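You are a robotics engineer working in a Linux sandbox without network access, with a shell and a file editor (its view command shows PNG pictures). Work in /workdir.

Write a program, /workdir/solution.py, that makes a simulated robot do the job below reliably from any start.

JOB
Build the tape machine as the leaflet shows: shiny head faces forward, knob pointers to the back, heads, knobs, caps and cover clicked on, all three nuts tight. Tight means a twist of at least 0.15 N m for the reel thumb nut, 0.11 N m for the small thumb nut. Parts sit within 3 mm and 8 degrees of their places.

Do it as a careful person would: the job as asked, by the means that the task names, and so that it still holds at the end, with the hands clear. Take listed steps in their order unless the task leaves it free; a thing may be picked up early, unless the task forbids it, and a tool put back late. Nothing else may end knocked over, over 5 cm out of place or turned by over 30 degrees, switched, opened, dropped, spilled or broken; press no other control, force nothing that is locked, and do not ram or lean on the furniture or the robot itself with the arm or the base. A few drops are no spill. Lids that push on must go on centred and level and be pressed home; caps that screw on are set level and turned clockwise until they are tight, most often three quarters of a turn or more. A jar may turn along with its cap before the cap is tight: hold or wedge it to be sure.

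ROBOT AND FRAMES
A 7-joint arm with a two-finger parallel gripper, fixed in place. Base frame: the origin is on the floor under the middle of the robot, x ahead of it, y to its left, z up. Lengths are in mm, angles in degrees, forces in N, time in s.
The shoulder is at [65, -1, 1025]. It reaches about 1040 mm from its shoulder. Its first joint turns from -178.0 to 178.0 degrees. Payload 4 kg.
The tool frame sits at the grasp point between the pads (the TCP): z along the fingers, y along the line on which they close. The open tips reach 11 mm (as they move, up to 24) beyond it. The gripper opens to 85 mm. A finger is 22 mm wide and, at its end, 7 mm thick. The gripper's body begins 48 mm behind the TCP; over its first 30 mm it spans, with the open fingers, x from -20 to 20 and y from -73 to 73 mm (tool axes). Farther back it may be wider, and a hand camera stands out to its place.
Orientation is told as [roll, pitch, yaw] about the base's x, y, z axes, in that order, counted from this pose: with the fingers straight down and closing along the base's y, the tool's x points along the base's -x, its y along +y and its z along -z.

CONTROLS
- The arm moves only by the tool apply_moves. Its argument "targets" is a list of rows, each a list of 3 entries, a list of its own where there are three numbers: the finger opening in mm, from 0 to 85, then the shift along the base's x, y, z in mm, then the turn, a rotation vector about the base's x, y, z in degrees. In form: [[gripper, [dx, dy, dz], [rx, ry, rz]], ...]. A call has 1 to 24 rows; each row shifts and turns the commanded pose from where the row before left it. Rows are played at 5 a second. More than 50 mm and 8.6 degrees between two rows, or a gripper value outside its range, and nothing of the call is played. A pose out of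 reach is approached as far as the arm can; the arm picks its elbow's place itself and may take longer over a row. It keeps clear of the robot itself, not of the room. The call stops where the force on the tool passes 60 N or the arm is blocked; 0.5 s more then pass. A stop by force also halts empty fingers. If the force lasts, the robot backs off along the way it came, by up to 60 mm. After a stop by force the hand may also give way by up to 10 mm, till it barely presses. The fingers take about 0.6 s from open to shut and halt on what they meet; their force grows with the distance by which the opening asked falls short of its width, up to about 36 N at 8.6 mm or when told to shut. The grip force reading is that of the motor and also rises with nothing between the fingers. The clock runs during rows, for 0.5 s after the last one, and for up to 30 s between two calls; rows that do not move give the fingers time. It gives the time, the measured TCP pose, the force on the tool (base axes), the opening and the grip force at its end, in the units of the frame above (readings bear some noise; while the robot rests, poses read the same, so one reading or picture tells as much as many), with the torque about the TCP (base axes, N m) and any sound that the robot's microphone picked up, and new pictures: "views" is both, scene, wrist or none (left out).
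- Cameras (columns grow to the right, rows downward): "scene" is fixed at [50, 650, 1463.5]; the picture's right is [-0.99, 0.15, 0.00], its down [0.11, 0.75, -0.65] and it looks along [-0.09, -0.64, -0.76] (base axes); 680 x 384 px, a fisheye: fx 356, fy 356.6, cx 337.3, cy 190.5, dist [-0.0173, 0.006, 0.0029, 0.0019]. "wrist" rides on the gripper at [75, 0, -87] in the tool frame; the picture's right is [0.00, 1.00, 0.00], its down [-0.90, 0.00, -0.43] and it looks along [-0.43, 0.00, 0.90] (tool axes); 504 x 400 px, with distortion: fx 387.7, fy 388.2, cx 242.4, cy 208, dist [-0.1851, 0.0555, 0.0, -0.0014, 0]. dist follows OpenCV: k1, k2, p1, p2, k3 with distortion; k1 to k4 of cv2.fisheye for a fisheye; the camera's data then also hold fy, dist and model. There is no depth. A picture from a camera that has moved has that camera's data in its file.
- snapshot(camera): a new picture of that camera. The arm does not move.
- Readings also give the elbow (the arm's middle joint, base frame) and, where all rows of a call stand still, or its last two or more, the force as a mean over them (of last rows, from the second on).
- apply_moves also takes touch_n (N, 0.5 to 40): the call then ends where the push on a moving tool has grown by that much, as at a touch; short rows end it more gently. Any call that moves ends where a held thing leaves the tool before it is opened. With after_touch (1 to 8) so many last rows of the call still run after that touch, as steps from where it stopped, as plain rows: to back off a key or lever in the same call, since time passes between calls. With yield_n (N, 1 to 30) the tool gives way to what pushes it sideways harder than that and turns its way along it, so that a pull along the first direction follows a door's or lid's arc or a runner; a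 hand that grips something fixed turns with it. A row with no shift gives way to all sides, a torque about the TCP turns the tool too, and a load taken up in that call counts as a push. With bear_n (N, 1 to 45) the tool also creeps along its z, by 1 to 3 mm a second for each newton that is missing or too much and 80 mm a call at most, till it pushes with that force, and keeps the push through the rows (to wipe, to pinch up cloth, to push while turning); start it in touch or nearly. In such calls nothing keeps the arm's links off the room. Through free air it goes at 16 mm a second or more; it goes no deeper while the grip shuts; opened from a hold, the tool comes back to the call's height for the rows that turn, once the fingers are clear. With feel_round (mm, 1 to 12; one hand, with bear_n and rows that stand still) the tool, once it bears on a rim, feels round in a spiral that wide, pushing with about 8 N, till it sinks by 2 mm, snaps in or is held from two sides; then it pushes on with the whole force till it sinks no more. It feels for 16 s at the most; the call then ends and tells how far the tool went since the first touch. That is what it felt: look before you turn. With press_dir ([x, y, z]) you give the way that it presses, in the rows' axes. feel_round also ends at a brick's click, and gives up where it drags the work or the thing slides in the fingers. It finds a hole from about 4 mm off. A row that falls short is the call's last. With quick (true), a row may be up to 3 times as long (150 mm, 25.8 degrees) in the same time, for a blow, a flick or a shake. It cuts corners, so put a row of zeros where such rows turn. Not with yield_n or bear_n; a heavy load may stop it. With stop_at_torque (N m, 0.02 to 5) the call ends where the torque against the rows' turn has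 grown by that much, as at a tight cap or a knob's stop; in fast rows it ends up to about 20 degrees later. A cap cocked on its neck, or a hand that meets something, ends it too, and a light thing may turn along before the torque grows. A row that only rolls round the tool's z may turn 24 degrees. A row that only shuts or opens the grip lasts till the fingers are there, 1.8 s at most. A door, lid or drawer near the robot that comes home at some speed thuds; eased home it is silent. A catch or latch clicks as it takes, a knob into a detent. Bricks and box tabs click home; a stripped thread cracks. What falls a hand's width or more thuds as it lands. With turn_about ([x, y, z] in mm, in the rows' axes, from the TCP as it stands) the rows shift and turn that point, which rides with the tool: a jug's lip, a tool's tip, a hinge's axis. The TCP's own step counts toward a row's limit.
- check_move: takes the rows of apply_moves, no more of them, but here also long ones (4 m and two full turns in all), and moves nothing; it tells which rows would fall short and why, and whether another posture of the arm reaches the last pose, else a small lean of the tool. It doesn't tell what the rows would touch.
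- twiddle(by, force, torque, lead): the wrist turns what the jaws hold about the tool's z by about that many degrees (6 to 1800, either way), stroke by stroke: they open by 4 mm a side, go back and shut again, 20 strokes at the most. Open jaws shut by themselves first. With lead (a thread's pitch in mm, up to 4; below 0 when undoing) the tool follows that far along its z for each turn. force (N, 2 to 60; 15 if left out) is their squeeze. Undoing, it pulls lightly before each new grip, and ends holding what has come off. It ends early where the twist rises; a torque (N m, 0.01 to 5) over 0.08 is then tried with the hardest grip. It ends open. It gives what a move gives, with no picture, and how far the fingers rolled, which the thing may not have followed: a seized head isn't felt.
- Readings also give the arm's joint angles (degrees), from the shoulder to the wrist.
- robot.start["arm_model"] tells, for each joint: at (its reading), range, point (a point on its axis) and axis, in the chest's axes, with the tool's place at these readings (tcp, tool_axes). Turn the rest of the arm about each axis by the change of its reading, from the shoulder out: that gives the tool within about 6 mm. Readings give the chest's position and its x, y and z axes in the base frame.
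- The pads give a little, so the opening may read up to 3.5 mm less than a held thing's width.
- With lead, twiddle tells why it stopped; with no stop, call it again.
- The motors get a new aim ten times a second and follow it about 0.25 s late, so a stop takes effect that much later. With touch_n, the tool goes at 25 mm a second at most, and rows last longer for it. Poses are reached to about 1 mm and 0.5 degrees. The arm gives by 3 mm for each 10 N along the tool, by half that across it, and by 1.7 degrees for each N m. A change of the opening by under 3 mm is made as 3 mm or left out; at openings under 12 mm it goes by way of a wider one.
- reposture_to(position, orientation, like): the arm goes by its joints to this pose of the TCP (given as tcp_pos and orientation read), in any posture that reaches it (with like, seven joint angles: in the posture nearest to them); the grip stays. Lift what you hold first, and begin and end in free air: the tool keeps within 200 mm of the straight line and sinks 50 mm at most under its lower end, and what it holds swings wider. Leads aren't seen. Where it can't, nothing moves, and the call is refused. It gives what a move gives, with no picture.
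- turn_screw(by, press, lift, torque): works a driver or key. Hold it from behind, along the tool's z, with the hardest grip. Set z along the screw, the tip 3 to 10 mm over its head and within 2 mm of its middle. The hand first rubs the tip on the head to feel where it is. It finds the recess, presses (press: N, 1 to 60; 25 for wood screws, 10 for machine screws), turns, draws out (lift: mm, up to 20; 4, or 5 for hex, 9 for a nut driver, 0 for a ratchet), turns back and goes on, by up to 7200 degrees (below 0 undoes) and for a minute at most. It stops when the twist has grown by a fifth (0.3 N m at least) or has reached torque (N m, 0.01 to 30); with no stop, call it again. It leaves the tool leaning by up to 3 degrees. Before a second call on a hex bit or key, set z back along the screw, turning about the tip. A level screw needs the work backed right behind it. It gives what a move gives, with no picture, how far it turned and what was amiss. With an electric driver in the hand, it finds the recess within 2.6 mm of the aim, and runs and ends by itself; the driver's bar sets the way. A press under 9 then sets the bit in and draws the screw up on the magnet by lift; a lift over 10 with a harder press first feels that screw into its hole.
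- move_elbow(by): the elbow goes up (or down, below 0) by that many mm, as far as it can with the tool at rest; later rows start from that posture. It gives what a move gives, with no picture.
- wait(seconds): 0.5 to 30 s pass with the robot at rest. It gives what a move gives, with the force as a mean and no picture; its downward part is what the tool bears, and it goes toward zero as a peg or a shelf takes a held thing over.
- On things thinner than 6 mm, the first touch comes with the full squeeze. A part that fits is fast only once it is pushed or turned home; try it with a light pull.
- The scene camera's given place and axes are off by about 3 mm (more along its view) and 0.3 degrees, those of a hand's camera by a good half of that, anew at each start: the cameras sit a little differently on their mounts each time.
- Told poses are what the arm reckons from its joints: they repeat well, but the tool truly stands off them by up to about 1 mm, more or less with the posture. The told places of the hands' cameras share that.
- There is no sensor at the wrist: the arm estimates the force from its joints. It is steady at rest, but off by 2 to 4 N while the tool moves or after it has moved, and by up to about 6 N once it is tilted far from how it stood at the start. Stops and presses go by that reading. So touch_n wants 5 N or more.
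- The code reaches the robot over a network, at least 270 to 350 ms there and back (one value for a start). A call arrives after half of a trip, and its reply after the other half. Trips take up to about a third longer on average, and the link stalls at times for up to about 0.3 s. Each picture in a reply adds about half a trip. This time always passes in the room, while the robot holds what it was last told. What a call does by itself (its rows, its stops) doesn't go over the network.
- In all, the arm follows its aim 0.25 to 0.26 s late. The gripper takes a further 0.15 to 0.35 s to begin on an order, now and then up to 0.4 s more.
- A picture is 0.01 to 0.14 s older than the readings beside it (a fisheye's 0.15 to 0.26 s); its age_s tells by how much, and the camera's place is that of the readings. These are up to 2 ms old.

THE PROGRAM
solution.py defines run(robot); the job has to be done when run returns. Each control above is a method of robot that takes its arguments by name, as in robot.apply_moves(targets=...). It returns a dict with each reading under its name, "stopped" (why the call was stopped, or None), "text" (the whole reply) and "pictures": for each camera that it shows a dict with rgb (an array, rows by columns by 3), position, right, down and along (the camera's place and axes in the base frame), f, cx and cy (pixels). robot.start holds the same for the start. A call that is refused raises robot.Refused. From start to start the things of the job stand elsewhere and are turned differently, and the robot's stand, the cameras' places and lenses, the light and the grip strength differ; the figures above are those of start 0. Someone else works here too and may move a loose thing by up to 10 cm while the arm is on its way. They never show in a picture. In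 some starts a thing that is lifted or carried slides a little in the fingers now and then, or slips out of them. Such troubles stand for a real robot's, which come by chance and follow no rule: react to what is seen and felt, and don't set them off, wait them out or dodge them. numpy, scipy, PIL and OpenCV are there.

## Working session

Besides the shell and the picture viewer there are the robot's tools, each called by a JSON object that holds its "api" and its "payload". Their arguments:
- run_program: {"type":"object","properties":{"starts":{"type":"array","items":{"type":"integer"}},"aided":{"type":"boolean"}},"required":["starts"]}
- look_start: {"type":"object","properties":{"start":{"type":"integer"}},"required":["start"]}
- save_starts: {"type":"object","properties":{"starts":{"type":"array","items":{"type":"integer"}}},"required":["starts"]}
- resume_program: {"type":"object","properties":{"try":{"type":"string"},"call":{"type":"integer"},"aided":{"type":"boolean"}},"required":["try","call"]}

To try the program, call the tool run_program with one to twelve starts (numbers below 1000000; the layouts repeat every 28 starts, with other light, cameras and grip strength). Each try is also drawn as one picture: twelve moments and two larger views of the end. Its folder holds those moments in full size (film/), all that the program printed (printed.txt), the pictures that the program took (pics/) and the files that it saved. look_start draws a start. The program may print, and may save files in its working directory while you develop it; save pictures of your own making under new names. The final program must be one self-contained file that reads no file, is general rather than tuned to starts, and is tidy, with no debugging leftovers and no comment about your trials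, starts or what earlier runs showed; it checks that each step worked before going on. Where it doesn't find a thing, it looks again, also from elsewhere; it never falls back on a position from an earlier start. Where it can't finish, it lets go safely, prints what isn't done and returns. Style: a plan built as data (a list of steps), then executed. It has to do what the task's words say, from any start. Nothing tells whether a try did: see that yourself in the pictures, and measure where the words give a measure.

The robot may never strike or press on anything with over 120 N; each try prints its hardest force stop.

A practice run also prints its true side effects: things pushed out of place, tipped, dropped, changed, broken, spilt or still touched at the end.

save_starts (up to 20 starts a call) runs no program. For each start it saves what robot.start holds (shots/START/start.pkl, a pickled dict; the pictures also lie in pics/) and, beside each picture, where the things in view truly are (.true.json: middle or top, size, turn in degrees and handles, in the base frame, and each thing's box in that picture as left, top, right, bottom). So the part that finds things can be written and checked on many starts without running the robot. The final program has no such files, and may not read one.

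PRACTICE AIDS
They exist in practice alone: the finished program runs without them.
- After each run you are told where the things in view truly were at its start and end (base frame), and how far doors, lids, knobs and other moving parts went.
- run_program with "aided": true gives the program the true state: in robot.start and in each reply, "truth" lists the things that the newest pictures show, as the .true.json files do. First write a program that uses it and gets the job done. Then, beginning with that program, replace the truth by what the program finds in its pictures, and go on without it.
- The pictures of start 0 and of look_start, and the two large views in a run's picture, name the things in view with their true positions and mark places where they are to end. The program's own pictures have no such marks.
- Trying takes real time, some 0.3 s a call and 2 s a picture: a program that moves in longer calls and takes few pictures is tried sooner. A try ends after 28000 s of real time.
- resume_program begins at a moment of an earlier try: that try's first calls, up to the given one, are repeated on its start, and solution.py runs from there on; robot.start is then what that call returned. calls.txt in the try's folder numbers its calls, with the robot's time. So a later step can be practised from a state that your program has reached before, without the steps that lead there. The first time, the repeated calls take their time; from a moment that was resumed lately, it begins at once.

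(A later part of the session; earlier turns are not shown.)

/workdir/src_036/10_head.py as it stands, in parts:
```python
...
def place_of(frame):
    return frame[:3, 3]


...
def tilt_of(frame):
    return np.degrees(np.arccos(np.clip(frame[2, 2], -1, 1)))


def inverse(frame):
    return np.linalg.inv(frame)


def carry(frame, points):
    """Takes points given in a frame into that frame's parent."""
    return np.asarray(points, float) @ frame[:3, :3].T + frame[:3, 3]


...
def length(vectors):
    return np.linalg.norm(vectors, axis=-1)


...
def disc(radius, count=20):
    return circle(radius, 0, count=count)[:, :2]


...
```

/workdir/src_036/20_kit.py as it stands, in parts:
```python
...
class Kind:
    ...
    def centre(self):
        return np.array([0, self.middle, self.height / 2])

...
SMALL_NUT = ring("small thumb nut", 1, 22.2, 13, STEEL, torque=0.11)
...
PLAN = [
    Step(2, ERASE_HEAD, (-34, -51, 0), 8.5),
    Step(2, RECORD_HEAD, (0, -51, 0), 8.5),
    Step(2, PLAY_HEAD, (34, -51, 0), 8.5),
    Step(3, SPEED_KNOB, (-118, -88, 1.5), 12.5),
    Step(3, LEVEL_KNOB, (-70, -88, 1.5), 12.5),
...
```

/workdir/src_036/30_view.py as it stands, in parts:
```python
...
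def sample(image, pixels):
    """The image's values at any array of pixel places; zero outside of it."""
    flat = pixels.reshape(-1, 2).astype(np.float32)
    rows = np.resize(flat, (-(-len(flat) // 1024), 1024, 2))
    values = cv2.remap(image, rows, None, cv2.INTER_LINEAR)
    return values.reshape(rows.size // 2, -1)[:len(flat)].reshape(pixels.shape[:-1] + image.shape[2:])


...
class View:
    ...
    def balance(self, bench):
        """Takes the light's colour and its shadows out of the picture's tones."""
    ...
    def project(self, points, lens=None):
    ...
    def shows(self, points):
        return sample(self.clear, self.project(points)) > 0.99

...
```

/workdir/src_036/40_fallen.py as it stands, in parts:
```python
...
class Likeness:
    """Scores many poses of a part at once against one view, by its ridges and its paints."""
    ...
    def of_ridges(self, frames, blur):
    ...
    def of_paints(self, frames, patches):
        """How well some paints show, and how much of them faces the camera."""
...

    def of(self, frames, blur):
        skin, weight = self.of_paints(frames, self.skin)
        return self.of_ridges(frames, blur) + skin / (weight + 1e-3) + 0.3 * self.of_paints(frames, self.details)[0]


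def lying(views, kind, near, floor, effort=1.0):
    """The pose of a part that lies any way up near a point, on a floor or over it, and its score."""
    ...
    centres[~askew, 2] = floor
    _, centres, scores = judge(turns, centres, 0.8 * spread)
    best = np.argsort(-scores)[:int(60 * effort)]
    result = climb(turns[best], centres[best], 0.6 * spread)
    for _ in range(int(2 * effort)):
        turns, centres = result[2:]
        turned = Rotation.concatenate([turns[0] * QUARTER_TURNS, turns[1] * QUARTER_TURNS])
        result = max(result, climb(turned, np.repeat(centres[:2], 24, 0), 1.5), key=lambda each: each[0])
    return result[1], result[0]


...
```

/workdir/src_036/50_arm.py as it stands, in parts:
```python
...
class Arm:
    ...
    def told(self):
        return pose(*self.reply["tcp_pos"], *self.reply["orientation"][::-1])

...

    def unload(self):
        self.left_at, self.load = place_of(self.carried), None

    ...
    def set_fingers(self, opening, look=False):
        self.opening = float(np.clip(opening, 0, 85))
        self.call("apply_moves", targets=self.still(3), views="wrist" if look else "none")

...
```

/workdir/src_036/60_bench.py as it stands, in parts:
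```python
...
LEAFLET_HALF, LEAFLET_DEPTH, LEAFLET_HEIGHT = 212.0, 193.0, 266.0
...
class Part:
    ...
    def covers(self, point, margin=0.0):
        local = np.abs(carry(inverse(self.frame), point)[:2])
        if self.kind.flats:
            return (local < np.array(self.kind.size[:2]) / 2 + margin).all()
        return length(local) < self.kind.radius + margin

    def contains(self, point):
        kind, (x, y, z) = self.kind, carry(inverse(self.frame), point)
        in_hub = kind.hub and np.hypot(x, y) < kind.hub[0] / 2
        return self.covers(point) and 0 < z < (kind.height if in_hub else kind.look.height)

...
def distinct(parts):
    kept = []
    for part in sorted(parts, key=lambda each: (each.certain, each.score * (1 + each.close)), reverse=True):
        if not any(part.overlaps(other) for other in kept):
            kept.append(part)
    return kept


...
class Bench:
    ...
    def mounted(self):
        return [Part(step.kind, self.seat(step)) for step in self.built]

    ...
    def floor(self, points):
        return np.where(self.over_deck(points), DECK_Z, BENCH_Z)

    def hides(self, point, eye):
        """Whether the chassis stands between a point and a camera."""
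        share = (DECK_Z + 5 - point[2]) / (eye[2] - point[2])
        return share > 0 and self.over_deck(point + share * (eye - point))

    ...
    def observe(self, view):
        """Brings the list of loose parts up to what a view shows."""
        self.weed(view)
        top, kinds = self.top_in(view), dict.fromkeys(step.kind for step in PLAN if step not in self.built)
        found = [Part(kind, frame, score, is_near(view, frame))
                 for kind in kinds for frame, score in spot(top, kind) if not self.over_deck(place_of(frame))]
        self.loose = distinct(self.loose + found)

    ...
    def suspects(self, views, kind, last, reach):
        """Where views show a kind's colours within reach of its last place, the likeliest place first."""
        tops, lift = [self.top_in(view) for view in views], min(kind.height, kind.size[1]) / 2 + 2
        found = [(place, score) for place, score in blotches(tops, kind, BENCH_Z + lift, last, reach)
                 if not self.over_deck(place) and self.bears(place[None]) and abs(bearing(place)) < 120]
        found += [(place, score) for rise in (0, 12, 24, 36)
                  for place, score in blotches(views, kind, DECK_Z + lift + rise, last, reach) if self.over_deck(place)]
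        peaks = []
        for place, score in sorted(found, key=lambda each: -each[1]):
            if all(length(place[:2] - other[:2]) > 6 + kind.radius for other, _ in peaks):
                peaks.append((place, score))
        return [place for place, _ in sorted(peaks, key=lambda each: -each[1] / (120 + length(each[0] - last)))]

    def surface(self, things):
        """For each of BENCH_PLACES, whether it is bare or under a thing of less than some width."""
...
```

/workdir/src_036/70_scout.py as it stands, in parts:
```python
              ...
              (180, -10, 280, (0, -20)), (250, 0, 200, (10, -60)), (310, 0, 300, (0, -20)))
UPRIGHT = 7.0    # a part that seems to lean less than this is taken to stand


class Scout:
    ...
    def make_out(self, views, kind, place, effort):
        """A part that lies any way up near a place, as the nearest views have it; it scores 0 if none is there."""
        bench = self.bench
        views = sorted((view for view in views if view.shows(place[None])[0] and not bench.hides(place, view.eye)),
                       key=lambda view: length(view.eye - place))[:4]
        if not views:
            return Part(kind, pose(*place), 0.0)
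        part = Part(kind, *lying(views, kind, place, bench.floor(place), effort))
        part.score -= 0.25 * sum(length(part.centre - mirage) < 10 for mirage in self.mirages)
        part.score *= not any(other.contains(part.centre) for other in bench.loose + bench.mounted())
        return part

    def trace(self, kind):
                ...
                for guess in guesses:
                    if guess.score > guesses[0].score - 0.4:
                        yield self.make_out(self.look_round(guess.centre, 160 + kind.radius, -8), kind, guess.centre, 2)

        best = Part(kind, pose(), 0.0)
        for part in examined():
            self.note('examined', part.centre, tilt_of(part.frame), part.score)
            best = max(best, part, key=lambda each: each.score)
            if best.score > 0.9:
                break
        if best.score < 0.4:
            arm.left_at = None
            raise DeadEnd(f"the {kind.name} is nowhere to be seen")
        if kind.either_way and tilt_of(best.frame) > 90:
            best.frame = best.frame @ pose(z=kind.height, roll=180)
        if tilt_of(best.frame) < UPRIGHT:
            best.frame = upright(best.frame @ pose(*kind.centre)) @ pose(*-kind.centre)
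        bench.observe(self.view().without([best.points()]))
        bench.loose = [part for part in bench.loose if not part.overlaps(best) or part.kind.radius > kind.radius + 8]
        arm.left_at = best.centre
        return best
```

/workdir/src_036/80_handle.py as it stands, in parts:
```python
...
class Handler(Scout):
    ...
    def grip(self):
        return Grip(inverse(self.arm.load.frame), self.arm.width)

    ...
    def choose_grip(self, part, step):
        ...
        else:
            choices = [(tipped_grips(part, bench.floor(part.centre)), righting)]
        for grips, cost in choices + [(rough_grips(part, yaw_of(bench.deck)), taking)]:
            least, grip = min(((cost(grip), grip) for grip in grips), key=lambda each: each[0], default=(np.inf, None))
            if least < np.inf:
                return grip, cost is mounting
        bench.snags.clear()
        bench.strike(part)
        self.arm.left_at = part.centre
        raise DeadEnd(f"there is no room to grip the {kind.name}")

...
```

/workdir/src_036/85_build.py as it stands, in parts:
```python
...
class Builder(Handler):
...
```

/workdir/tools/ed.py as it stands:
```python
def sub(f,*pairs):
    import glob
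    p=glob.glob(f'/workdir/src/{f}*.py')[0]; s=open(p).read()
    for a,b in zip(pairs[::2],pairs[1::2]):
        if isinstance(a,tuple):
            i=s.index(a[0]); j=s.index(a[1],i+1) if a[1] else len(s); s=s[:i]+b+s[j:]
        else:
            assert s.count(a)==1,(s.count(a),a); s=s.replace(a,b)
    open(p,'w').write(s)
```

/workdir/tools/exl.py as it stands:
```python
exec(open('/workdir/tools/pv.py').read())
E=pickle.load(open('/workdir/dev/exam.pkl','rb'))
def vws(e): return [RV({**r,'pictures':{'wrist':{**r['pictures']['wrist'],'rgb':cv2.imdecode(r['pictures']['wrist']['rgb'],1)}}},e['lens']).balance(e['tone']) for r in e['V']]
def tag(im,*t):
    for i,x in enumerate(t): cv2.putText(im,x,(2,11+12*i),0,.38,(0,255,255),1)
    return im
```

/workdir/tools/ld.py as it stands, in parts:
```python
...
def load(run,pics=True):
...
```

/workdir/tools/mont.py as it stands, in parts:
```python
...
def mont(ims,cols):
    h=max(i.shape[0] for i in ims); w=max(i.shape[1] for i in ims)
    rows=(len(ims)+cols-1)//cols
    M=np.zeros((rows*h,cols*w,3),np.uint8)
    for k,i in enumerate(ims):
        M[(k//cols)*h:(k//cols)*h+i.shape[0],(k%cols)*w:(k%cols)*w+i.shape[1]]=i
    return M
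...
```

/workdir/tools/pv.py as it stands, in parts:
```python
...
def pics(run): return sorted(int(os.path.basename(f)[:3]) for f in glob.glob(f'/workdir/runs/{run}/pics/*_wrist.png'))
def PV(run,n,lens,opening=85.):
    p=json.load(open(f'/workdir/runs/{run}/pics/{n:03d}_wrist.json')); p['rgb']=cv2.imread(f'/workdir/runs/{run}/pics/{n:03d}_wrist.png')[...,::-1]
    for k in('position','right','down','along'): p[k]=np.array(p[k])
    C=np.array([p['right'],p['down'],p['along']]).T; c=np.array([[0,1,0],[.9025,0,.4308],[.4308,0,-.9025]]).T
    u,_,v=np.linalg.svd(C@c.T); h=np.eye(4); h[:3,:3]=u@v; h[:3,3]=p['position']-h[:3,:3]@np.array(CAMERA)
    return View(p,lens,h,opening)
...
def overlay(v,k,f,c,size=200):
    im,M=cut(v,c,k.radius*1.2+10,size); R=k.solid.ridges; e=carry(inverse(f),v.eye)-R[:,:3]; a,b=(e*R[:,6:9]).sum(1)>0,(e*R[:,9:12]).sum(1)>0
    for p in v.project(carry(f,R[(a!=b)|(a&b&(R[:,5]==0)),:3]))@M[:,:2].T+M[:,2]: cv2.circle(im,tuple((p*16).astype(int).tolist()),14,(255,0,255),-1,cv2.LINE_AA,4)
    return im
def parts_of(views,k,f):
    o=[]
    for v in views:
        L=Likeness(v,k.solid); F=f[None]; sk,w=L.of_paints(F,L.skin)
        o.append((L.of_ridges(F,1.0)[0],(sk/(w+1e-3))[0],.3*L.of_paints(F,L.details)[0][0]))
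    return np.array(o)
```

View /workdir/v/a.png

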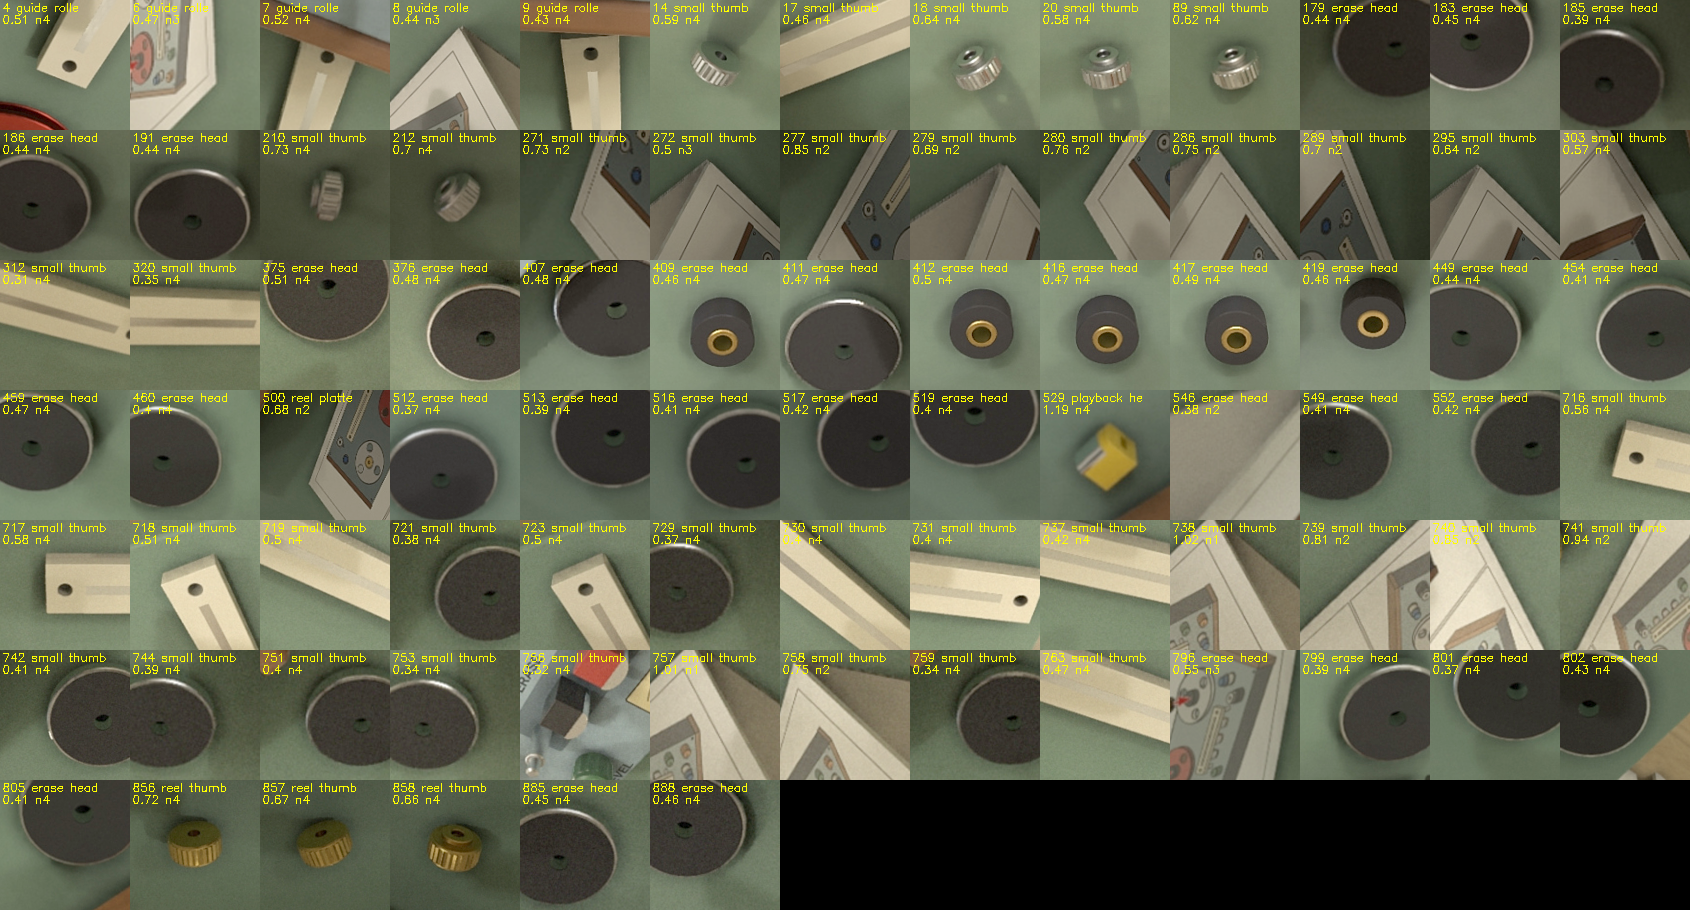

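```bash
cd /workdir && cat > /tmp/a.py <<'EOF'
exec(open('/workdir/tools/exl.py').read())
from multiprocessing import Pool
cv2.setNumThreads(0)
def fit(j):
    e=E[j]; k=PLAN[e['step']].kind; B=Bench(e['deck'],e['leaflet']); c=e['centre']
    V=[v for v in vws(e) if v.shows(c[None])[0] and not B.hides(c,v.eye)]
    if not V: return None
    return j,lying(V,k,c,B.floor(c),1.0)
J=[j for j,e in enumerate(E) if e['V'] and (.1<e['score']<1.25 or j%6==0)]
print(len(J),flush=True)
with Pool(2) as P: o=dict(x for x in P.map(fit,J,4) if x)
pickle.dump(o,open('/workdir/dev/examfit.pkl','wb'))
EOF
time python3 /tmp/a.py
```

```text
526
Still running in the background as job /tmp/bash_jobs.1000/0341853bb764 (pid 9961).
```

```bash
cd /workdir && cat > /tmp/a.py <<'EOF'
exec(open('/workdir/tools/exl.py').read())
from multiprocessing import Pool
cv2.setNumThreads(0)
FIT=pickle.load(open('/workdir/dev/examfit.pkl','rb'))
TRUE={14,18,20,89,210,212,529,856,857,858}
def surround(L,k,f,grow):
    v=L.view; P=v.project(carry(f,k.body)); s=v.told['f']/length(v.eye-carry(f,k.centre))
    hull=cv2.convexHull(P.astype(np.float32))[:,0]; c=hull.mean(0)
    a=np.arange(48)*2*np.pi/48; d=np.c_[np.cos(a),np.sin(a)]
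    ring=P[(d@P.T).argmax(1)]+d*grow*s
    return np.max([np.maximum(sample(sh,ring),0) for sh,_ in L.skin],0).mean()*2
def feat(j):
    e=E[j]; k=PLAN[e['step']].kind; B=Bench(e['deck'],e['leaflet']); c=e['centre']; f,s=FIT[j]
    V=[v for v in vws(e) if v.shows(c[None])[0] and not B.hides(c,v.eye)]
    Ls=[Likeness(v,k.solid) for v in V]
    return j,s,[np.mean([surround(L,k,f,g) for L in Ls]) for g in (3,5,8)],len(V),parts_of(V,k,f).mean(0)
with Pool(2) as P: o=P.map(feat,list(FIT),8)
pickle.dump(o,open('/workdir/dev/examfeat.pkl','wb'))
import collections
D=collections.defaultdict(list)
for j,s,r,n,p in o:
    e=E[j]; good=e['truth'] is not None or j in TRUE or e['score']>1.25
    D[(PLAN[e['step']].kind.name,good)].append((s,*r,j))
for key in sorted(D):
    a=np.array(D[key]); q=[0,10,50] if key[1] else [100,90,50]
    print(key,len(a),'score',np.percentile(a[:,0],q),'ring5',np.percentile(a[:,2],[10,50,90,100]),'s-r3',np.percentile(a[:,0]-a[:,1],q),'s-r5',np.percentile(a[:,0]-a[:,2],q))
EOF
time python3 /tmp/a.py
```

```text
('empty reel', False) 1 score [0.23 0.23 0.23] ring5 [0.37 0.37 0.37 0.37] s-r3 [-0.1 -0.1 -0.1] s-r5 [-0.14 -0.14 -0.14]
('empty reel', True) 6 score [1.09 1.1  1.19] ring5 [0.   0.04 0.13 0.16] s-r3 [0.97 1.   1.14] s-r5 [0.94 0.99 1.13]
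('erase head', False) 55 score [0.63 0.5  0.42] ring5 [0.09 0.41 0.5  0.51] s-r3 [ 0.33  0.22 -0.05] s-r5 [ 0.44  0.29 -0.02]
('erase head', True) 51 score [0.38 0.48 0.92] ring5 [0.   0.   0.02 0.33] s-r3 [0.36 0.48 0.92] s-r5 [0.37 0.47 0.92]
('full reel', True) 9 score [0.95 1.1  1.18] ring5 [0.   0.03 0.05 0.07] s-r3 [0.9  1.09 1.16] s-r5 [0.88 1.08 1.14]
('guide roller', False) 6 score [0.53 0.5  0.41] ring5 [0.25 0.31 0.43 0.45] s-r3 [0.22 0.15 0.02] s-r5 [0.3  0.21 0.09]
('guide roller', True) 8 score [0.99 1.05 1.16] ring5 [0.   0.   0.21 0.22] s-r3 [0.84 0.87 1.16] s-r5 [0.77 0.84 1.16]
('head cover', True) 8 score [1.68 1.68 1.71] ring5 [0. 0. 0. 0.] s-r3 [1.68 1.68 1.71] s-r5 [1.68 1.68 1.71]
('level knob', False) 7 score [-0.15 -0.16 -0.21] ring5 [0.02 0.03 0.05 0.06] s-r3 [-0.17 -0.17 -0.27] s-r5 [-0.18 -0.19 -0.25]
('level knob', True) 103 score [0.32 0.52 0.77] ring5 [0.   0.   0.02 0.17] s-r3 [0.3  0.52 0.77] s-r5 [0.3  0.52 0.77]
('playback head', True) 10 score [1.11 1.15 1.27] ring5 [0. 0. 0. 0.] s-r3 [1.11 1.15 1.27] s-r5 [1.11 1.15 1.27]
('record head', True) 30 score [0.98 1.09 1.21] ring5 [0.   0.   0.   0.01] s-r3 [0.98 1.09 1.21] s-r5 [0.98 1.09 1.21]
('reel platter', False) 1 score [0.74 0.74 0.74] ring5 [0.34 0.34 0.34 0.34] s-r3 [0.43 0.43 0.43] s-r5 [0.4 0.4 0.4]
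('reel platter', True) 11 score [0.55 0.63 0.79] ring5 [0.   0.   0.1  0.24] s-r3 [0.55 0.63 0.79] s-r5 [0.55 0.63 0.79]
('reel thumb nut', True) 28 score [0.54 0.65 0.71] ring5 [0.   0.   0.   0.03] s-r3 [0.54 0.65 0.71] s-r5 [0.54 0.65 0.71]
('roller cap', False) 6 score [-0.12 -0.13 -0.17] ring5 [0.   0.   0.01 0.01] s-r3 [-0.13 -0.13 -0.17] s-r5 [-0.13 -0.13 -0.17]
('roller cap', True) 80 score [0.48 0.63 0.85] ring5 [0.   0.   0.   0.01] s-r3 [0.48 0.63 0.85] s-r5 [0.48 0.63 0.85]
('rubber pinch roller', False) 2 score [0.29 0.29 0.28] ring5 [0.46 0.5  0.53 0.54] s-r3 [-0.23 -0.24 -0.26] s-r5 [-0.19 -0.19 -0.22]
('rubber pinch roller', True) 7 score [0.82 0.83 1.02] ring5 [0.   0.01 0.04 0.06] s-r3 [0.82 0.83 0.96] s-r5 [0.82 0.83 0.99]
('small thumb nut', False) 62 score [1.01 0.84 0.39] ring5 [0.12 0.3  0.61 0.97] s-r3 [0.57 0.32 0.04] s-r5 [0.74 0.33 0.07]
('small thumb nut', True) 17 score [0.38 0.52 0.61] ring5 [0.   0.   0.   0.01] s-r3 [0.38 0.52 0.61] s-r5 [0.38 0.52 0.61]
('speed knob', False) 1 score [-0.23 -0.23 -0.23] ring5 [0.16 0.16 0.16 0.16] s-r3 [-0.41 -0.41 -0.41] s-r5 [-0.4 -0.4 -0.4]
('speed knob', True) 17 score [0.72 0.77 1.04] ring5 [0.   0.   0.02 0.11] s-r3 [0.72 0.76 1.04] s-r5 [0.72 0.75 1.04]
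real	1m38.601s
user	3m4.708s
sys	0m8.867s
```

```bash
cd /workdir && cat > /tmp/a.py <<'EOF'
exec(open('/workdir/tools/exl.py').read())
o=pickle.load(open('/workdir/dev/examfeat.pkl','rb')); FIT=pickle.load(open('/workdir/dev/examfit.pkl','rb'))
TRUE={14,18,20,89,210,212,529,856,857,858}
G=np.array([E[j]['truth'] is not None or j in TRUE or E[j]['score']>1.25 for j,*_ in o]); S=np.array([x[1] for x in o]); R=np.array([x[2] for x in o]); J=np.array([x[0] for x in o]); N=np.array([x[3] for x in o])
for w in (0,1,1.5,2):
  for g in (0,1):
    s=S-w*R[:,g]; print(w,g,'true low',np.sort(s[G])[:14],'false high',np.sort(s[~G])[::-1][:14])
s=S-1.5*R[:,0]; ims=[]
for i in list(np.where(G)[0][np.argsort(s[G])[:16]])+list(np.where(~G)[0][np.argsort(-s[~G])[:16]]):
    e=E[J[i]]; k=PLAN[e['step']].kind; V=vws(e)
    for v in (V[0],V[-1]): ims.append(tag(overlay(v,k,FIT[J[i]][0],e['centre'],190),f"{J[i]} {k.name[:11]} n{N[i]}",f"{S[i]:.2f} {s[i]:.2f} {o[i][4]}"))
cv2.imwrite('/workdir/v/a.png',mont(ims,8))
EOF
python3 /tmp/a.py
```

```text
0 0 true low [0.32 0.36 0.38 0.38 0.38 0.38 0.39 0.41 0.41 0.43 0.43 0.45 0.46 0.47] false high [1.01 1.01 0.94 0.9  0.88 0.87 0.84 0.84 0.8  0.75 0.74 0.74 0.73 0.71]
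0 1 true low [0.32 0.36 0.38 0.38 0.38 0.38 0.39 0.41 0.41 0.43 0.43 0.45 0.46 0.47] false high [1.01 1.01 0.94 0.9  0.88 0.87 0.84 0.84 0.8  0.75 0.74 0.74 0.73 0.71]
1 0 true low [0.3  0.33 0.36 0.37 0.37 0.38 0.38 0.38 0.41 0.41 0.43 0.44 0.45 0.47] false high [0.57 0.57 0.54 0.54 0.43 0.39 0.38 0.33 0.33 0.31 0.27 0.26 0.25 0.24]
1 1 true low [0.3  0.33 0.37 0.37 0.37 0.37 0.38 0.39 0.4  0.42 0.43 0.44 0.45 0.47] false high [0.74 0.71 0.58 0.52 0.44 0.41 0.4  0.4  0.39 0.36 0.34 0.33 0.33 0.32]
1.5 0 true low [0.3  0.31 0.36 0.36 0.37 0.37 0.37 0.38 0.39 0.4  0.42 0.43 0.43 0.44] false high [0.44 0.42 0.37 0.36 0.28 0.25 0.21 0.19 0.18 0.17 0.14 0.11 0.1  0.1 ]
1.5 1 true low [0.29 0.31 0.36 0.36 0.37 0.37 0.38 0.38 0.38 0.39 0.41 0.43 0.43 0.45] false high [0.67 0.62 0.43 0.42 0.36 0.33 0.28 0.26 0.25 0.23 0.22 0.2  0.2  0.18]
2 0 true low [0.24 0.29 0.29 0.35 0.35 0.35 0.36 0.36 0.37 0.38 0.38 0.4  0.42 0.43] false high [0.3  0.27 0.2  0.18 0.15 0.12 0.12 0.12 0.11 0.1  0.08 0.06 0.04 0.03]
2 1 true low [0.28 0.28 0.3  0.3  0.35 0.36 0.36 0.36 0.37 0.38 0.39 0.4  0.42 0.43] false high [0.6  0.53 0.39 0.28 0.27 0.22 0.2  0.18 0.11 0.11 0.1  0.09 0.08 0.08]
```

View /workdir/v/a.png

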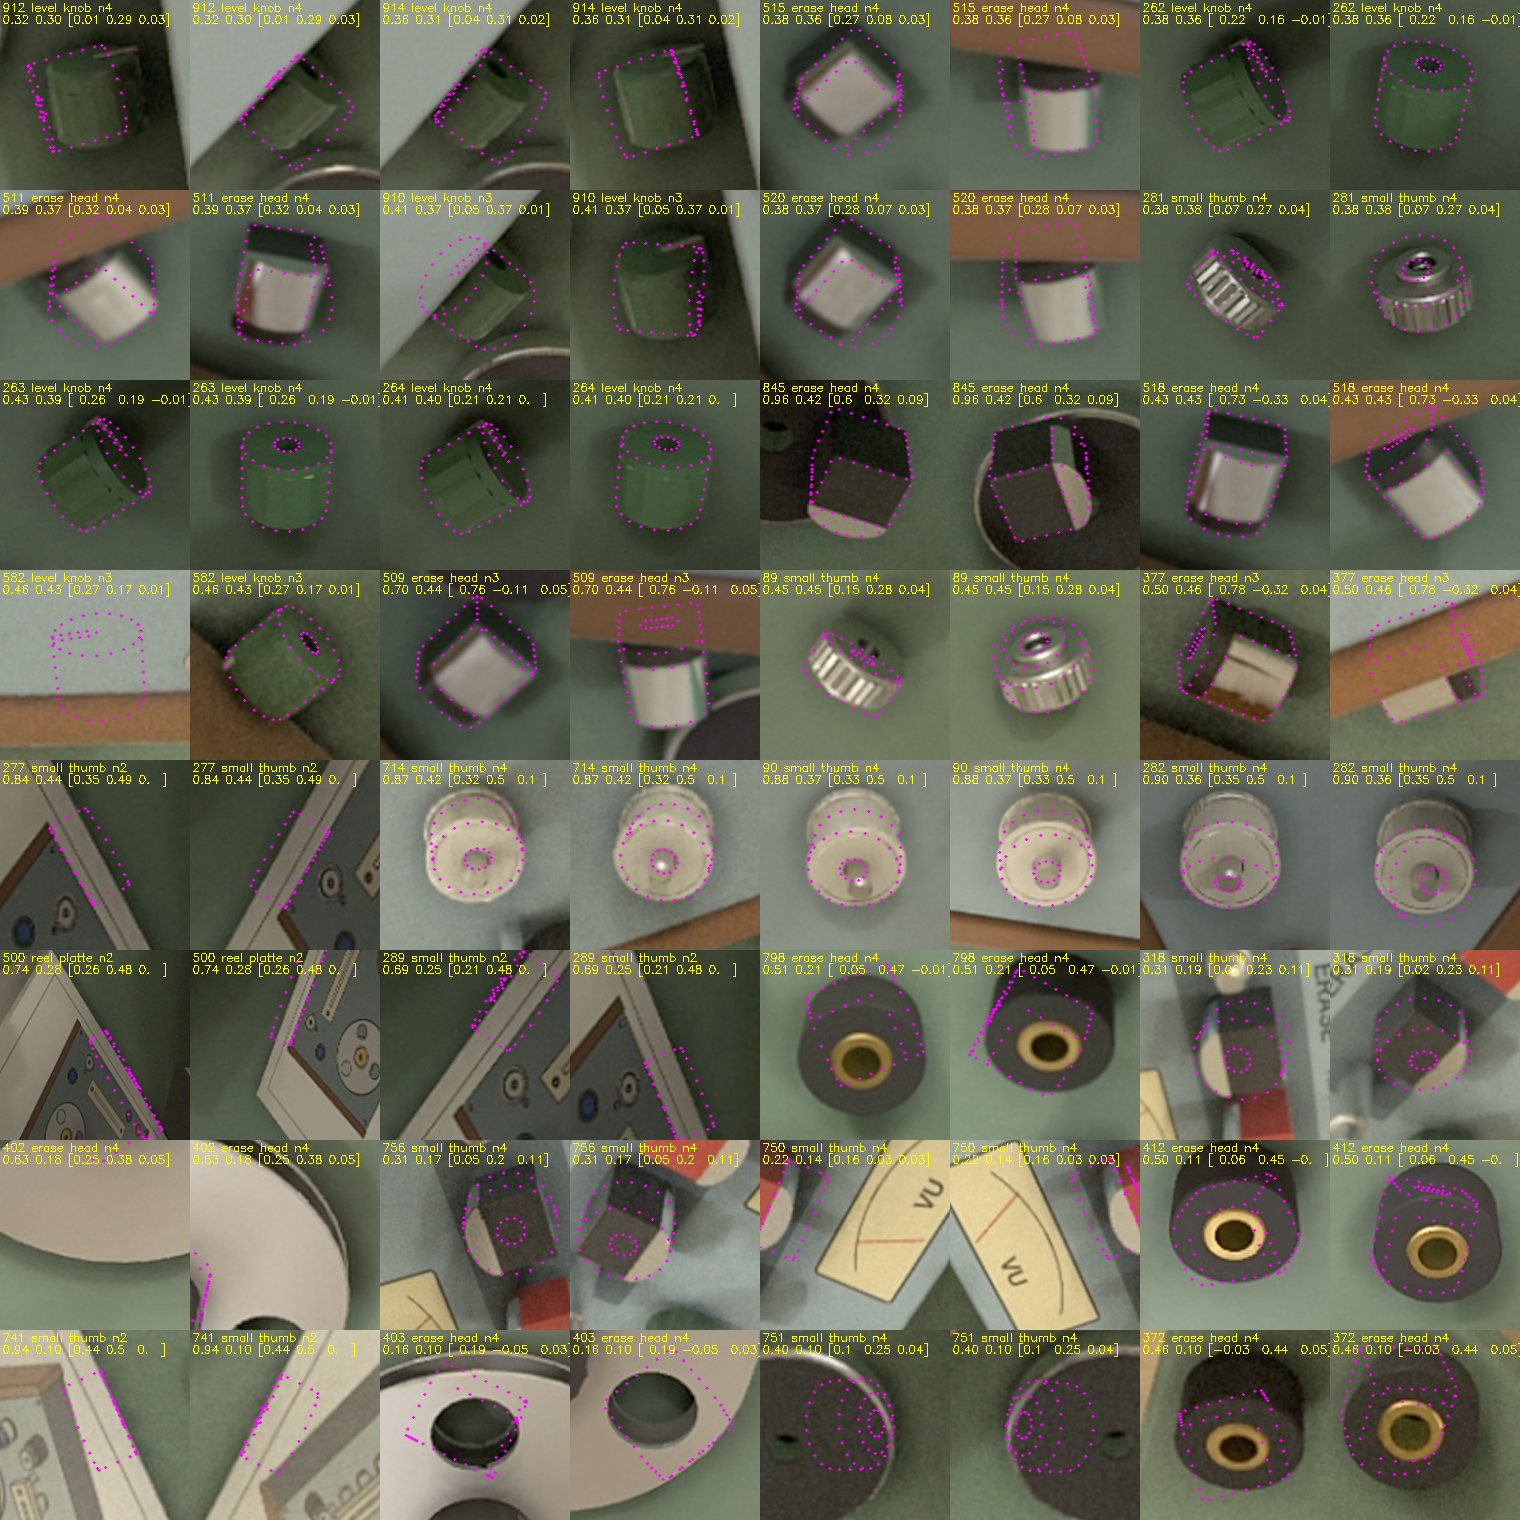

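```bash
cd /workdir && cat > /tmp/e.py <<'EOF'
exec(open('/workdir/tools/ed.py').read())
sub('40','''    def of(self, frames, blur):
''','''    def spill(self, frame):
        """How far the paints go on just beyond the outline (0 to 1), as they do on a patch of something larger."""
        view, ways = self.view, disc(1, 48)
        pixels = view.project(carry(frame, self.ridges[:, :3]))
        ring = pixels[(ways @ pixels.T).argmax(1)] + ways * 3 * view.told["f"] / length(view.eye - place_of(frame))
        return 2 * np.max([sample(shown, ring) for shown, _ in self.skin], 0).clip(0).mean()

    def of(self, frames, blur):
''','''    return result[1], result[0]
''','''    score, frame = result[:2]
    return frame, score - 2 * np.mean([each.spill(frame) for each in judges])
''')
sub('60','''    def hides(self, point, eye):
''','''    def is_taken(self, point):
        """Whether a point lies in a known part or under the leaflet."""
        if self.leaflet is not None:
            x, y, _ = carry(inverse(self.leaflet), point)
            if abs(x) < LEAFLET_HALF and -4 < y < LEAFLET_DEPTH:
                return True
        return any(part.contains(point) for part in self.loose + self.mounted())

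    def hides(self, point, eye):
''')
sub('70','''        part.score *= not any(other.contains(part.centre) for other in bench.loose + bench.mounted())
''','''        part.score *= not bench.is_taken(part.centre)
''')
EOF
python3 /tmp/e.py
cat > /tmp/a.py <<'EOF'
exec(open('/workdir/tools/pv.py').read())
run='036_start7033'; lens,tone,deck,leaflet,bare=pickle.load(open('/workdir/dev/s7033.pkl','rb')); N=pics(run)
S=Builder(Fake); S.tone=tone; S.arm.lens[:]=lens; B=S.bench=Bench(deck,leaflet,bare); B.built=PLAN[:8]; k=SMALL_NUT
def VV(a,b): return [PV(run,n,lens).balance(tone) for n in N if a<=n<=b]
for v in VV(316,325): B.observe(v)
print([(p.kind.name,p.centre.round()) for p in B.loose])
T=np.array([337,-438,751.])
for a,b,last,reach in ((286,290,T,220),(316,325,T,900),(316,325,(713,230,740),900),(415,424,(713,230,740),900),(459,468,(713,230,740),900)):
    V=VV(a,b); su=B.suspects(V,k,np.array(last),reach); print(a,len(su),'rank',[i for i,p in enumerate(su) if length(p[:2]-T[:2])<15],'taken',[int(B.is_taken(p)) for p in su[:30]])
    print('  ',[p.round().astype(int).tolist() for p in su[:20]])
    G=[S.make_out(V,k,p,.4) for p in su[:12]+[p for p in su[12:] if length(p[:2]-T[:2])<15]]
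    print('  ',[(g.centre.round().astype(int).tolist(),round(float(g.score),2)) for g in distinct(G)[:5]])
print(S.make_out(VV(291,294),k,T,2).score)
EOF
time python3 /tmp/a.py
```

```text
[('reel platter', array([ 383., -268.,  745.])), ('reel thumb nut', array([434., 216., 748.])), ('reel platter', array([512., 211., 745.])), ('roller cap', array([ 424., -498.,  746.])), ('reel thumb nut', array([ 409., -379.,  748.])), ('empty reel', array([ 621., -375.,  752.])), ('full reel', array([579., 346., 752.])), ('roller cap', array([340., 309., 746.]))]
286 2 rank [0] taken [0, 1]
   [[337, -435, 748], [382, -258, 748]]
   [([338, -438, 751], 0.52), ([381, -260, 751], -0.33)]
316 111 rank [0] taken [0, 0, 1, 1, 1, 1, 0, 1, 0, 1, 1, 0, 1, 1, 0, 0, 0, 0, 0, 0, 0, 0, 1, 0, 1, 0, 0, 0, 0, 0]
   [[340, -438, 748], [418, -147, 830], [592, -342, 748], [628, -333, 748], [652, -405, 748], [583, -390, 748], [415, 87, 830], [661, -360, 748], [715, 192, 748], [613, -414, 748], [385, -273, 748], [394, 3, 818], [733, 78, 748], [760, 276, 748], [706, 258, 748], [709, 240, 748], [418, -783, 748], [367, 351, 748], [355, 417, 748], [394, -30, 818]]
   [([339, -437, 752], 0.52), ([388, 5, 809], 0.37), ([423, -150, 808], -0.0), ([612, -341, 749], -0.0), ([654, -384, 751], -0.0)]
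316 101 rank [30] taken [1, 1, 0, 1, 1, 1, 0, 0, 0, 0, 0, 1, 1, 0, 1, 1, 0, 1, 1, 1, 0, 0, 1, 0, 0, 1, 1, 1, 0, 0]
   [[707, 269, 748], [710, 242, 748], [716, 194, 748], [725, 137, 748], [761, 275, 748], [731, 92, 748], [416, 89, 818], [419, -148, 830], [356, 419, 748], [353, 350, 748], [392, 2, 818], [620, -331, 748], [659, -355, 748], [500, 47, 830], [641, -334, 748], [593, -340, 748], [548, 116, 806], [740, 35, 748], [656, -403, 748], [515, 206, 748]]
   [([338, -439, 751], 0.54), ([388, 6, 809], 0.36), ([415, 89, 818], 0.32), ([360, 419, 751], 0.29), ([363, 355, 750], 0.14)]
415 99 rank [21] taken [0, 1, 0, 1, 0, 0, 0, 0, 1, 0, 1, 0, 0, 1, 1, 0, 1, 1, 1, 0, 1, 0, 1, 0, 0, 0, 1, 0, 1, 0]
   [[416, 89, 818], [800, 284, 748], [368, 350, 748], [635, -334, 748], [422, -148, 818], [362, 389, 748], [548, 119, 806], [350, 482, 748], [584, -388, 748], [497, 47, 830], [584, 347, 748], [530, 113, 842], [353, 422, 748], [662, -364, 748], [593, -343, 748], [356, 443, 748], [395, 5, 806], [656, -403, 748], [608, -415, 748], [509, 116, 842]]
   [([337, -439, 752], 0.76), ([540, 118, 810], 0.29), ([416, 88, 812], 0.0), ([802, 276, 751], -0.0), ([611, -343, 750], -0.0)]
459 101 rank [29] taken [1, 1, 0, 0, 0, 0, 1, 1, 0, 1, 1, 0, 0, 0, 1, 1, 0, 1, 0, 0, 1, 1, 0, 1, 1, 1, 1, 1, 0, 0]
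   [[740, 275, 748], [803, 284, 748], [413, 89, 830], [422, -148, 818], [359, 371, 748], [353, 350, 748], [395, 8, 806], [608, -415, 748], [350, 482, 748], [599, -367, 748], [656, -400, 748], [494, 47, 842], [350, 395, 748], [347, 425, 748], [656, -349, 748], [626, -331, 748], [548, 119, 806], [779, -142, 748], [533, 107, 842], [551, 44, 806]]
   [([341, -438, 751], 0.62), ([392, 5, 809], 0.48), ([357, 354, 749], 0.22), ([743, 262, 753], -0.0), ([801, 287, 751], -0.0)]
0.5687712577111328
real	0m48.100s
user	0m48.461s
sys	0m0.667s
```

```bash
cd /workdir && cat > /tmp/e.py <<'EOF'
exec(open('/workdir/tools/ed.py').read())
sub('60','''        return self.covers(point) and 0 < z <''','''        return self.covers(point, 3.5) and 0 < z <''',
'''            if all(length(place[:2] - other[:2]) > 6 + kind.radius for other, _ in peaks):
                peaks.append((place, score))
        return [place for place, _ in sorted(peaks, key=lambda each: -each[1] / (120 + length(each[0] - last)))]
''','''            if all(length(place[:2] - other[:2]) > 6 + kind.radius for other, _ in peaks):
                peaks.append((place, score))
        peaks.sort(key=lambda each: -each[1] / (120 + length(each[0] - last)) / (1 + 4 * self.is_taken(each[0])))
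        return [place for place, _ in peaks]
''')
sub('50','''    def unload(self):
''','''    def miss(self, part):
        """Has a part traced again, from where it was last known to be."""
        if self.left_at is None:
            self.left_at = part.centre

    def unload(self):
''')
sub('70','''UPRIGHT = 7.0    # a part that seems to lean less than this is taken to stand
''','''UPRIGHT = 7.0    # a part that seems to lean less than this is taken to stand
PLAUSIBLE, CONVINCING = 0.25, 0.6     # scores of a part that has been traced
''','[:12]]','[:16]]','''            if best.score > 0.9:
                break
        if best.score < 0.4:
''','''            if best.score > CONVINCING:
                arm.left_at = best.centre
                break
        if best.score < PLAUSIBLE:
''','''        arm.left_at = best.centre
        return best''','''        return best''')
sub('80','''        self.arm.left_at = part.centre
        raise DeadEnd''','''        self.arm.miss(part)
        raise DeadEnd''','''            arm.left_at = part.centre
            arm.set_fingers(grip.opening)''','''            arm.miss(part)
            arm.set_fingers(grip.opening)''')
EOF
python3 /tmp/e.py; time python3 /tmp/a.py
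cat > /tmp/b.py <<'EOF'
exec(open('/workdir/tools/exl.py').read())
o=pickle.load(open('/workdir/dev/examfeat.pkl','rb'))
import collections
D=collections.defaultdict(list)
for j,s,r,n,p in o:
    e=E[j]; t=e['truth']; k=PLAN[e['step']].kind
    if t is None: continue
    dt=abs(e['tilt']-t['tilt'])
    if k.either_way: dt=min(dt,abs(180-e['tilt']-t['tilt']))
    sc=e['score']-2*r[0]; D[int(min(sc,1.2)*10)].append((dt,k.name[:6],j))
for b in sorted(D): print(b/10,len(D[b]),[(round(d),n,j) for d,n,j in D[b] if d>10])
EOF
python3 /tmp/b.py
```

```text
[('reel platter', array([ 383., -268.,  745.])), ('reel thumb nut', array([434., 216., 748.])), ('reel platter', array([512., 211., 745.])), ('roller cap', array([ 424., -498.,  746.])), ('reel thumb nut', array([ 409., -379.,  748.])), ('empty reel', array([ 621., -375.,  752.])), ('full reel', array([579., 346., 752.])), ('roller cap', array([340., 309., 746.]))]
286 2 rank [0] taken [0, 1]
   [[337, -435, 748], [382, -258, 748]]
   [([338, -438, 751], 0.52), ([381, -260, 751], -0.33)]
316 111 rank [0] taken [0, 0, 0, 0, 0, 0, 0, 0, 0, 0, 0, 0, 0, 0, 0, 0, 0, 0, 0, 0, 0, 0, 0, 0, 0, 0, 0, 0, 0, 0]
   [[340, -438, 748], [418, -147, 830], [415, 87, 830], [715, 192, 748], [394, 3, 818], [706, 258, 748], [709, 240, 748], [418, -783, 748], [367, 351, 748], [355, 417, 748], [394, -30, 818], [280, -789, 748], [394, -63, 818], [499, 48, 830], [400, 33, 818], [712, 216, 748], [373, -126, 818], [433, -756, 748], [511, -108, 806], [541, -63, 830]]
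   [([339, -437, 752], 0.52), ([360, 420, 751], 0.32), ([380, -39, 810], 0.25), ([363, 355, 750], 0.15), ([423, -150, 808], -0.0)]
316 101 rank [19] taken [0, 0, 0, 1, 0, 0, 1, 0, 0, 1, 1, 0, 1, 0, 0, 0, 0, 0, 0, 0, 0, 0, 0, 0, 0, 0, 0, 0, 0, 0]
   [[716, 194, 748], [416, 89, 818], [419, -148, 830], [707, 269, 748], [356, 419, 748], [353, 350, 748], [710, 242, 748], [392, 2, 818], [500, 47, 830], [725, 137, 748], [761, 275, 748], [548, 116, 806], [731, 92, 748], [398, 32, 818], [545, 17, 818], [551, -64, 806], [545, 692, 748], [527, 2, 842], [497, -109, 806], [338, -436, 748]]
   [([338, -439, 751], 0.54), ([415, 89, 818], 0.32), ([360, 419, 751], 0.29), ([363, 355, 750], 0.14), ([547, 105, 809], 0.11)]
415 99 rank [11] taken [0, 0, 0, 0, 0, 0, 0, 0, 0, 0, 0, 0, 0, 0, 0, 0, 0, 0, 0, 0, 0, 0, 0, 0, 0, 0, 1, 0, 0, 0]
   [[416, 89, 818], [368, 350, 748], [422, -148, 818], [362, 389, 748], [548, 119, 806], [350, 482, 748], [497, 47, 830], [530, 113, 842], [353, 422, 748], [356, 443, 748], [509, 116, 842], [338, -436, 748], [398, 32, 830], [542, 29, 818], [398, -163, 842], [410, 695, 748], [551, -4, 806], [392, -64, 818], [551, -49, 806], [470, -175, 818]]
   [([337, -439, 752], 0.76), ([540, 118, 810], 0.29), ([416, 88, 812], 0.0), ([422, -148, 817], -0.0), ([357, 354, 749], -0.01)]
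459 101 rank [15] taken [0, 0, 0, 0, 0, 0, 0, 1, 0, 0, 0, 0, 1, 0, 0, 0, 0, 0, 0, 0, 0, 0, 0, 0, 0, 0, 0, 0, 0, 0]
   [[413, 89, 830], [422, -148, 818], [359, 371, 748], [353, 350, 748], [350, 482, 748], [494, 47, 842], [350, 395, 748], [740, 275, 748], [347, 425, 748], [548, 119, 806], [533, 107, 842], [551, 44, 806], [803, 284, 748], [401, 32, 830], [395, -64, 818], [338, -439, 748], [542, -61, 830], [374, -127, 830], [407, 56, 842], [476, 695, 748]]
   [([341, -438, 751], 0.62), ([357, 354, 749], 0.22), ([551, 109, 810], 0.15), ([415, 89, 808], 0.0), ([420, -149, 815], 0.0)]
0.5687712577111328
0.0 1 []
0.2 1 []
0.3 10 [(20, 'small ', 273), (19, 'small ', 275), (86, 'erase ', 511), (79, 'erase ', 515), (86, 'erase ', 520)]
0.4 13 []
0.5 21 []
0.6 36 []
0.7 66 []
0.8 53 []
0.9 33 []
1.0 29 []
1.1 46 []
1.2 52 []
real	0m48.943s
user	0m49.311s
sys	0m0.692s
```

```bash
cd /workdir && sed -i 's/^PLAUSIBLE, CONVINCING = 0.25, 0.6 /PLAUSIBLE, CONVINCING = 0.3, 0.5 /' src/70_scout.py && cat > /tmp/b.py <<'EOF'
exec(open('/workdir/tools/exl.py').read())
from multiprocessing import Pool
cv2.setNumThreads(0)
REG=1e-3
def of(self, frames, blur):
    skin, weight = self.of_paints(frames, self.skin)
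    return self.of_ridges(frames, blur) + skin / (weight + REG) + 0.3 * self.of_paints(frames, self.details)[0]
Likeness.of=of
def fit(j):
    e=E[j]; k=PLAN[e['step']].kind; B=Bench(e['deck'],e['leaflet']); c=e['centre']
    V=[v for v in vws(e) if v.shows(c[None])[0] and not B.hides(c,v.eye)]
    f,s=lying(V,k,c,B.floor(c),2.0); return j,round(float(s),2),round(abs(tilt_of(f)-e['truth']['tilt']))
J=[j for j,e in enumerate(E) if e['truth'] and 'head' in PLAN[e['step']].kind.name and e['step']<3 and e['V'] and 0.05<e['score']<.9]
print(len(J))
for REG in (1e-3,.15):
    with Pool(2) as P: print(REG,P.map(fit,J,1),flush=True)
EOF
time python3 /tmp/b.py
```

```text
24
0.001 [(178, 0.48, 0), (181, 0.52, 2), (184, 0.66, 1), (187, 0.57, 3), (374, 0.63, 3), (377, 0.49, 3), (404, 0.48, 16), (447, 0.77, 0), (450, 0.77, 3), (452, 0.79, 0), (476, 0.6, 1), (509, 0.37, 3), (511, 0.36, 86), (515, 0.35, 79), (518, 0.43, 1), (520, 0.37, 86), (545, 0.92, 1), (629, 0.93, 2), (654, 0.86, 1), (794, 0.63, 1), (797, 0.65, 0), (800, 0.47, 0), (884, 0.74, 2), (886, 0.68, 0)]
0.15 [(178, 0.54, 0), (181, 0.59, 2), (184, 0.74, 2), (187, 0.65, 3), (374, 0.7, 3), (377, 0.57, 3), (404, 0.71, 2), (447, 0.73, 1), (450, 0.74, 0), (452, 0.74, 0), (476, 0.58, 1), (509, 0.4, 2), (511, 0.44, 1), (515, 0.34, 79), (518, 0.51, 1), (520, 0.43, 4), (545, 0.86, 1), (629, 0.98, 2), (654, 0.83, 1), (794, 0.62, 1), (797, 0.59, 0), (800, 0.44, 0), (884, 0.71, 0), (886, 0.65, 0)]
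real	5m12.189s
user	9m20.206s
sys	0m48.218s
```

```bash
cd /workdir && cat > /tmp/b.py <<'EOF'
exec(open('/workdir/tools/exl.py').read())
from multiprocessing import Pool
cv2.setNumThreads(0)
def of(self, frames, blur):
    skin, weight = self.of_paints(frames, self.skin)
    return self.of_ridges(frames, blur) + skin / REG(weight) + 0.3 * self.of_paints(frames, self.details)[0]
Likeness.of=of
def fit(j):
    e=E[j]; k=PLAN[e['step']].kind; B=Bench(e['deck'],e['leaflet']); c=e['centre']
    V=[v for v in vws(e) if v.shows(c[None])[0] and not B.hides(c,v.eye)]
    f,s=lying(V,k,c,B.floor(c),2.0); return j,k.name[:5],round(float(s),2),round(abs(tilt_of(f)-e['truth']['tilt']))
J=[j for j,e in enumerate(E) if e['truth'] and e['V'] and 0.05<e['score']<.56]
print(len(J))
for n,REG in (('now',lambda w:w+1e-3),('+.15',lambda w:w+.15),('max.6',lambda w:np.maximum(w,.6))):
    with Pool(2) as P: o=P.map(fit,J,1)
    print(n,np.sort([x[2] for x in o]),[x for x in o if x[3]>10],flush=True)
EOF
time python3 /tmp/b.py
```

```text
32
now [0.29 0.29 0.35 0.36 0.36 0.36 0.37 0.37 0.39 0.41 0.43 0.43 0.43 0.47 0.48 0.48 0.49 0.49 0.49 0.49 0.5  0.5  0.51 0.52 0.55 0.57 0.61 0.67 0.83 0.84 0.85 0.95] [(273, 'small', 0.39, 20), (511, 'erase', 0.36, 86), (515, 'erase', 0.35, 79), (520, 'erase', 0.37, 86), (911, 'level', 0.49, 14), (912, 'level', 0.29, 16)]
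+.15 [0.2  0.21 0.3  0.31 0.34 0.35 0.37 0.4  0.42 0.43 0.43 0.43 0.44 0.44 0.44 0.44 0.46 0.46 0.48 0.51 0.54 0.54 0.56 0.57 0.59 0.61 0.64 0.65 0.75 0.8  0.81 0.92] [(515, 'erase', 0.34, 79), (912, 'level', 0.2, 14)]
max.6 [0.16 0.2  0.28 0.3  0.34 0.35 0.39 0.41 0.41 0.42 0.43 0.43 0.43 0.45 0.49 0.49 0.49 0.49 0.5  0.51 0.54 0.55 0.57 0.58 0.6  0.61 0.65 0.67 0.8  0.83 0.84 0.96] [(515, 'erase', 0.35, 79), (800, 'erase', 0.39, 67), (912, 'level', 0.16, 83), (914, 'level', 0.2, 12)]
real	7m33.862s
user	14m21.927s
sys	0m8.457s
```

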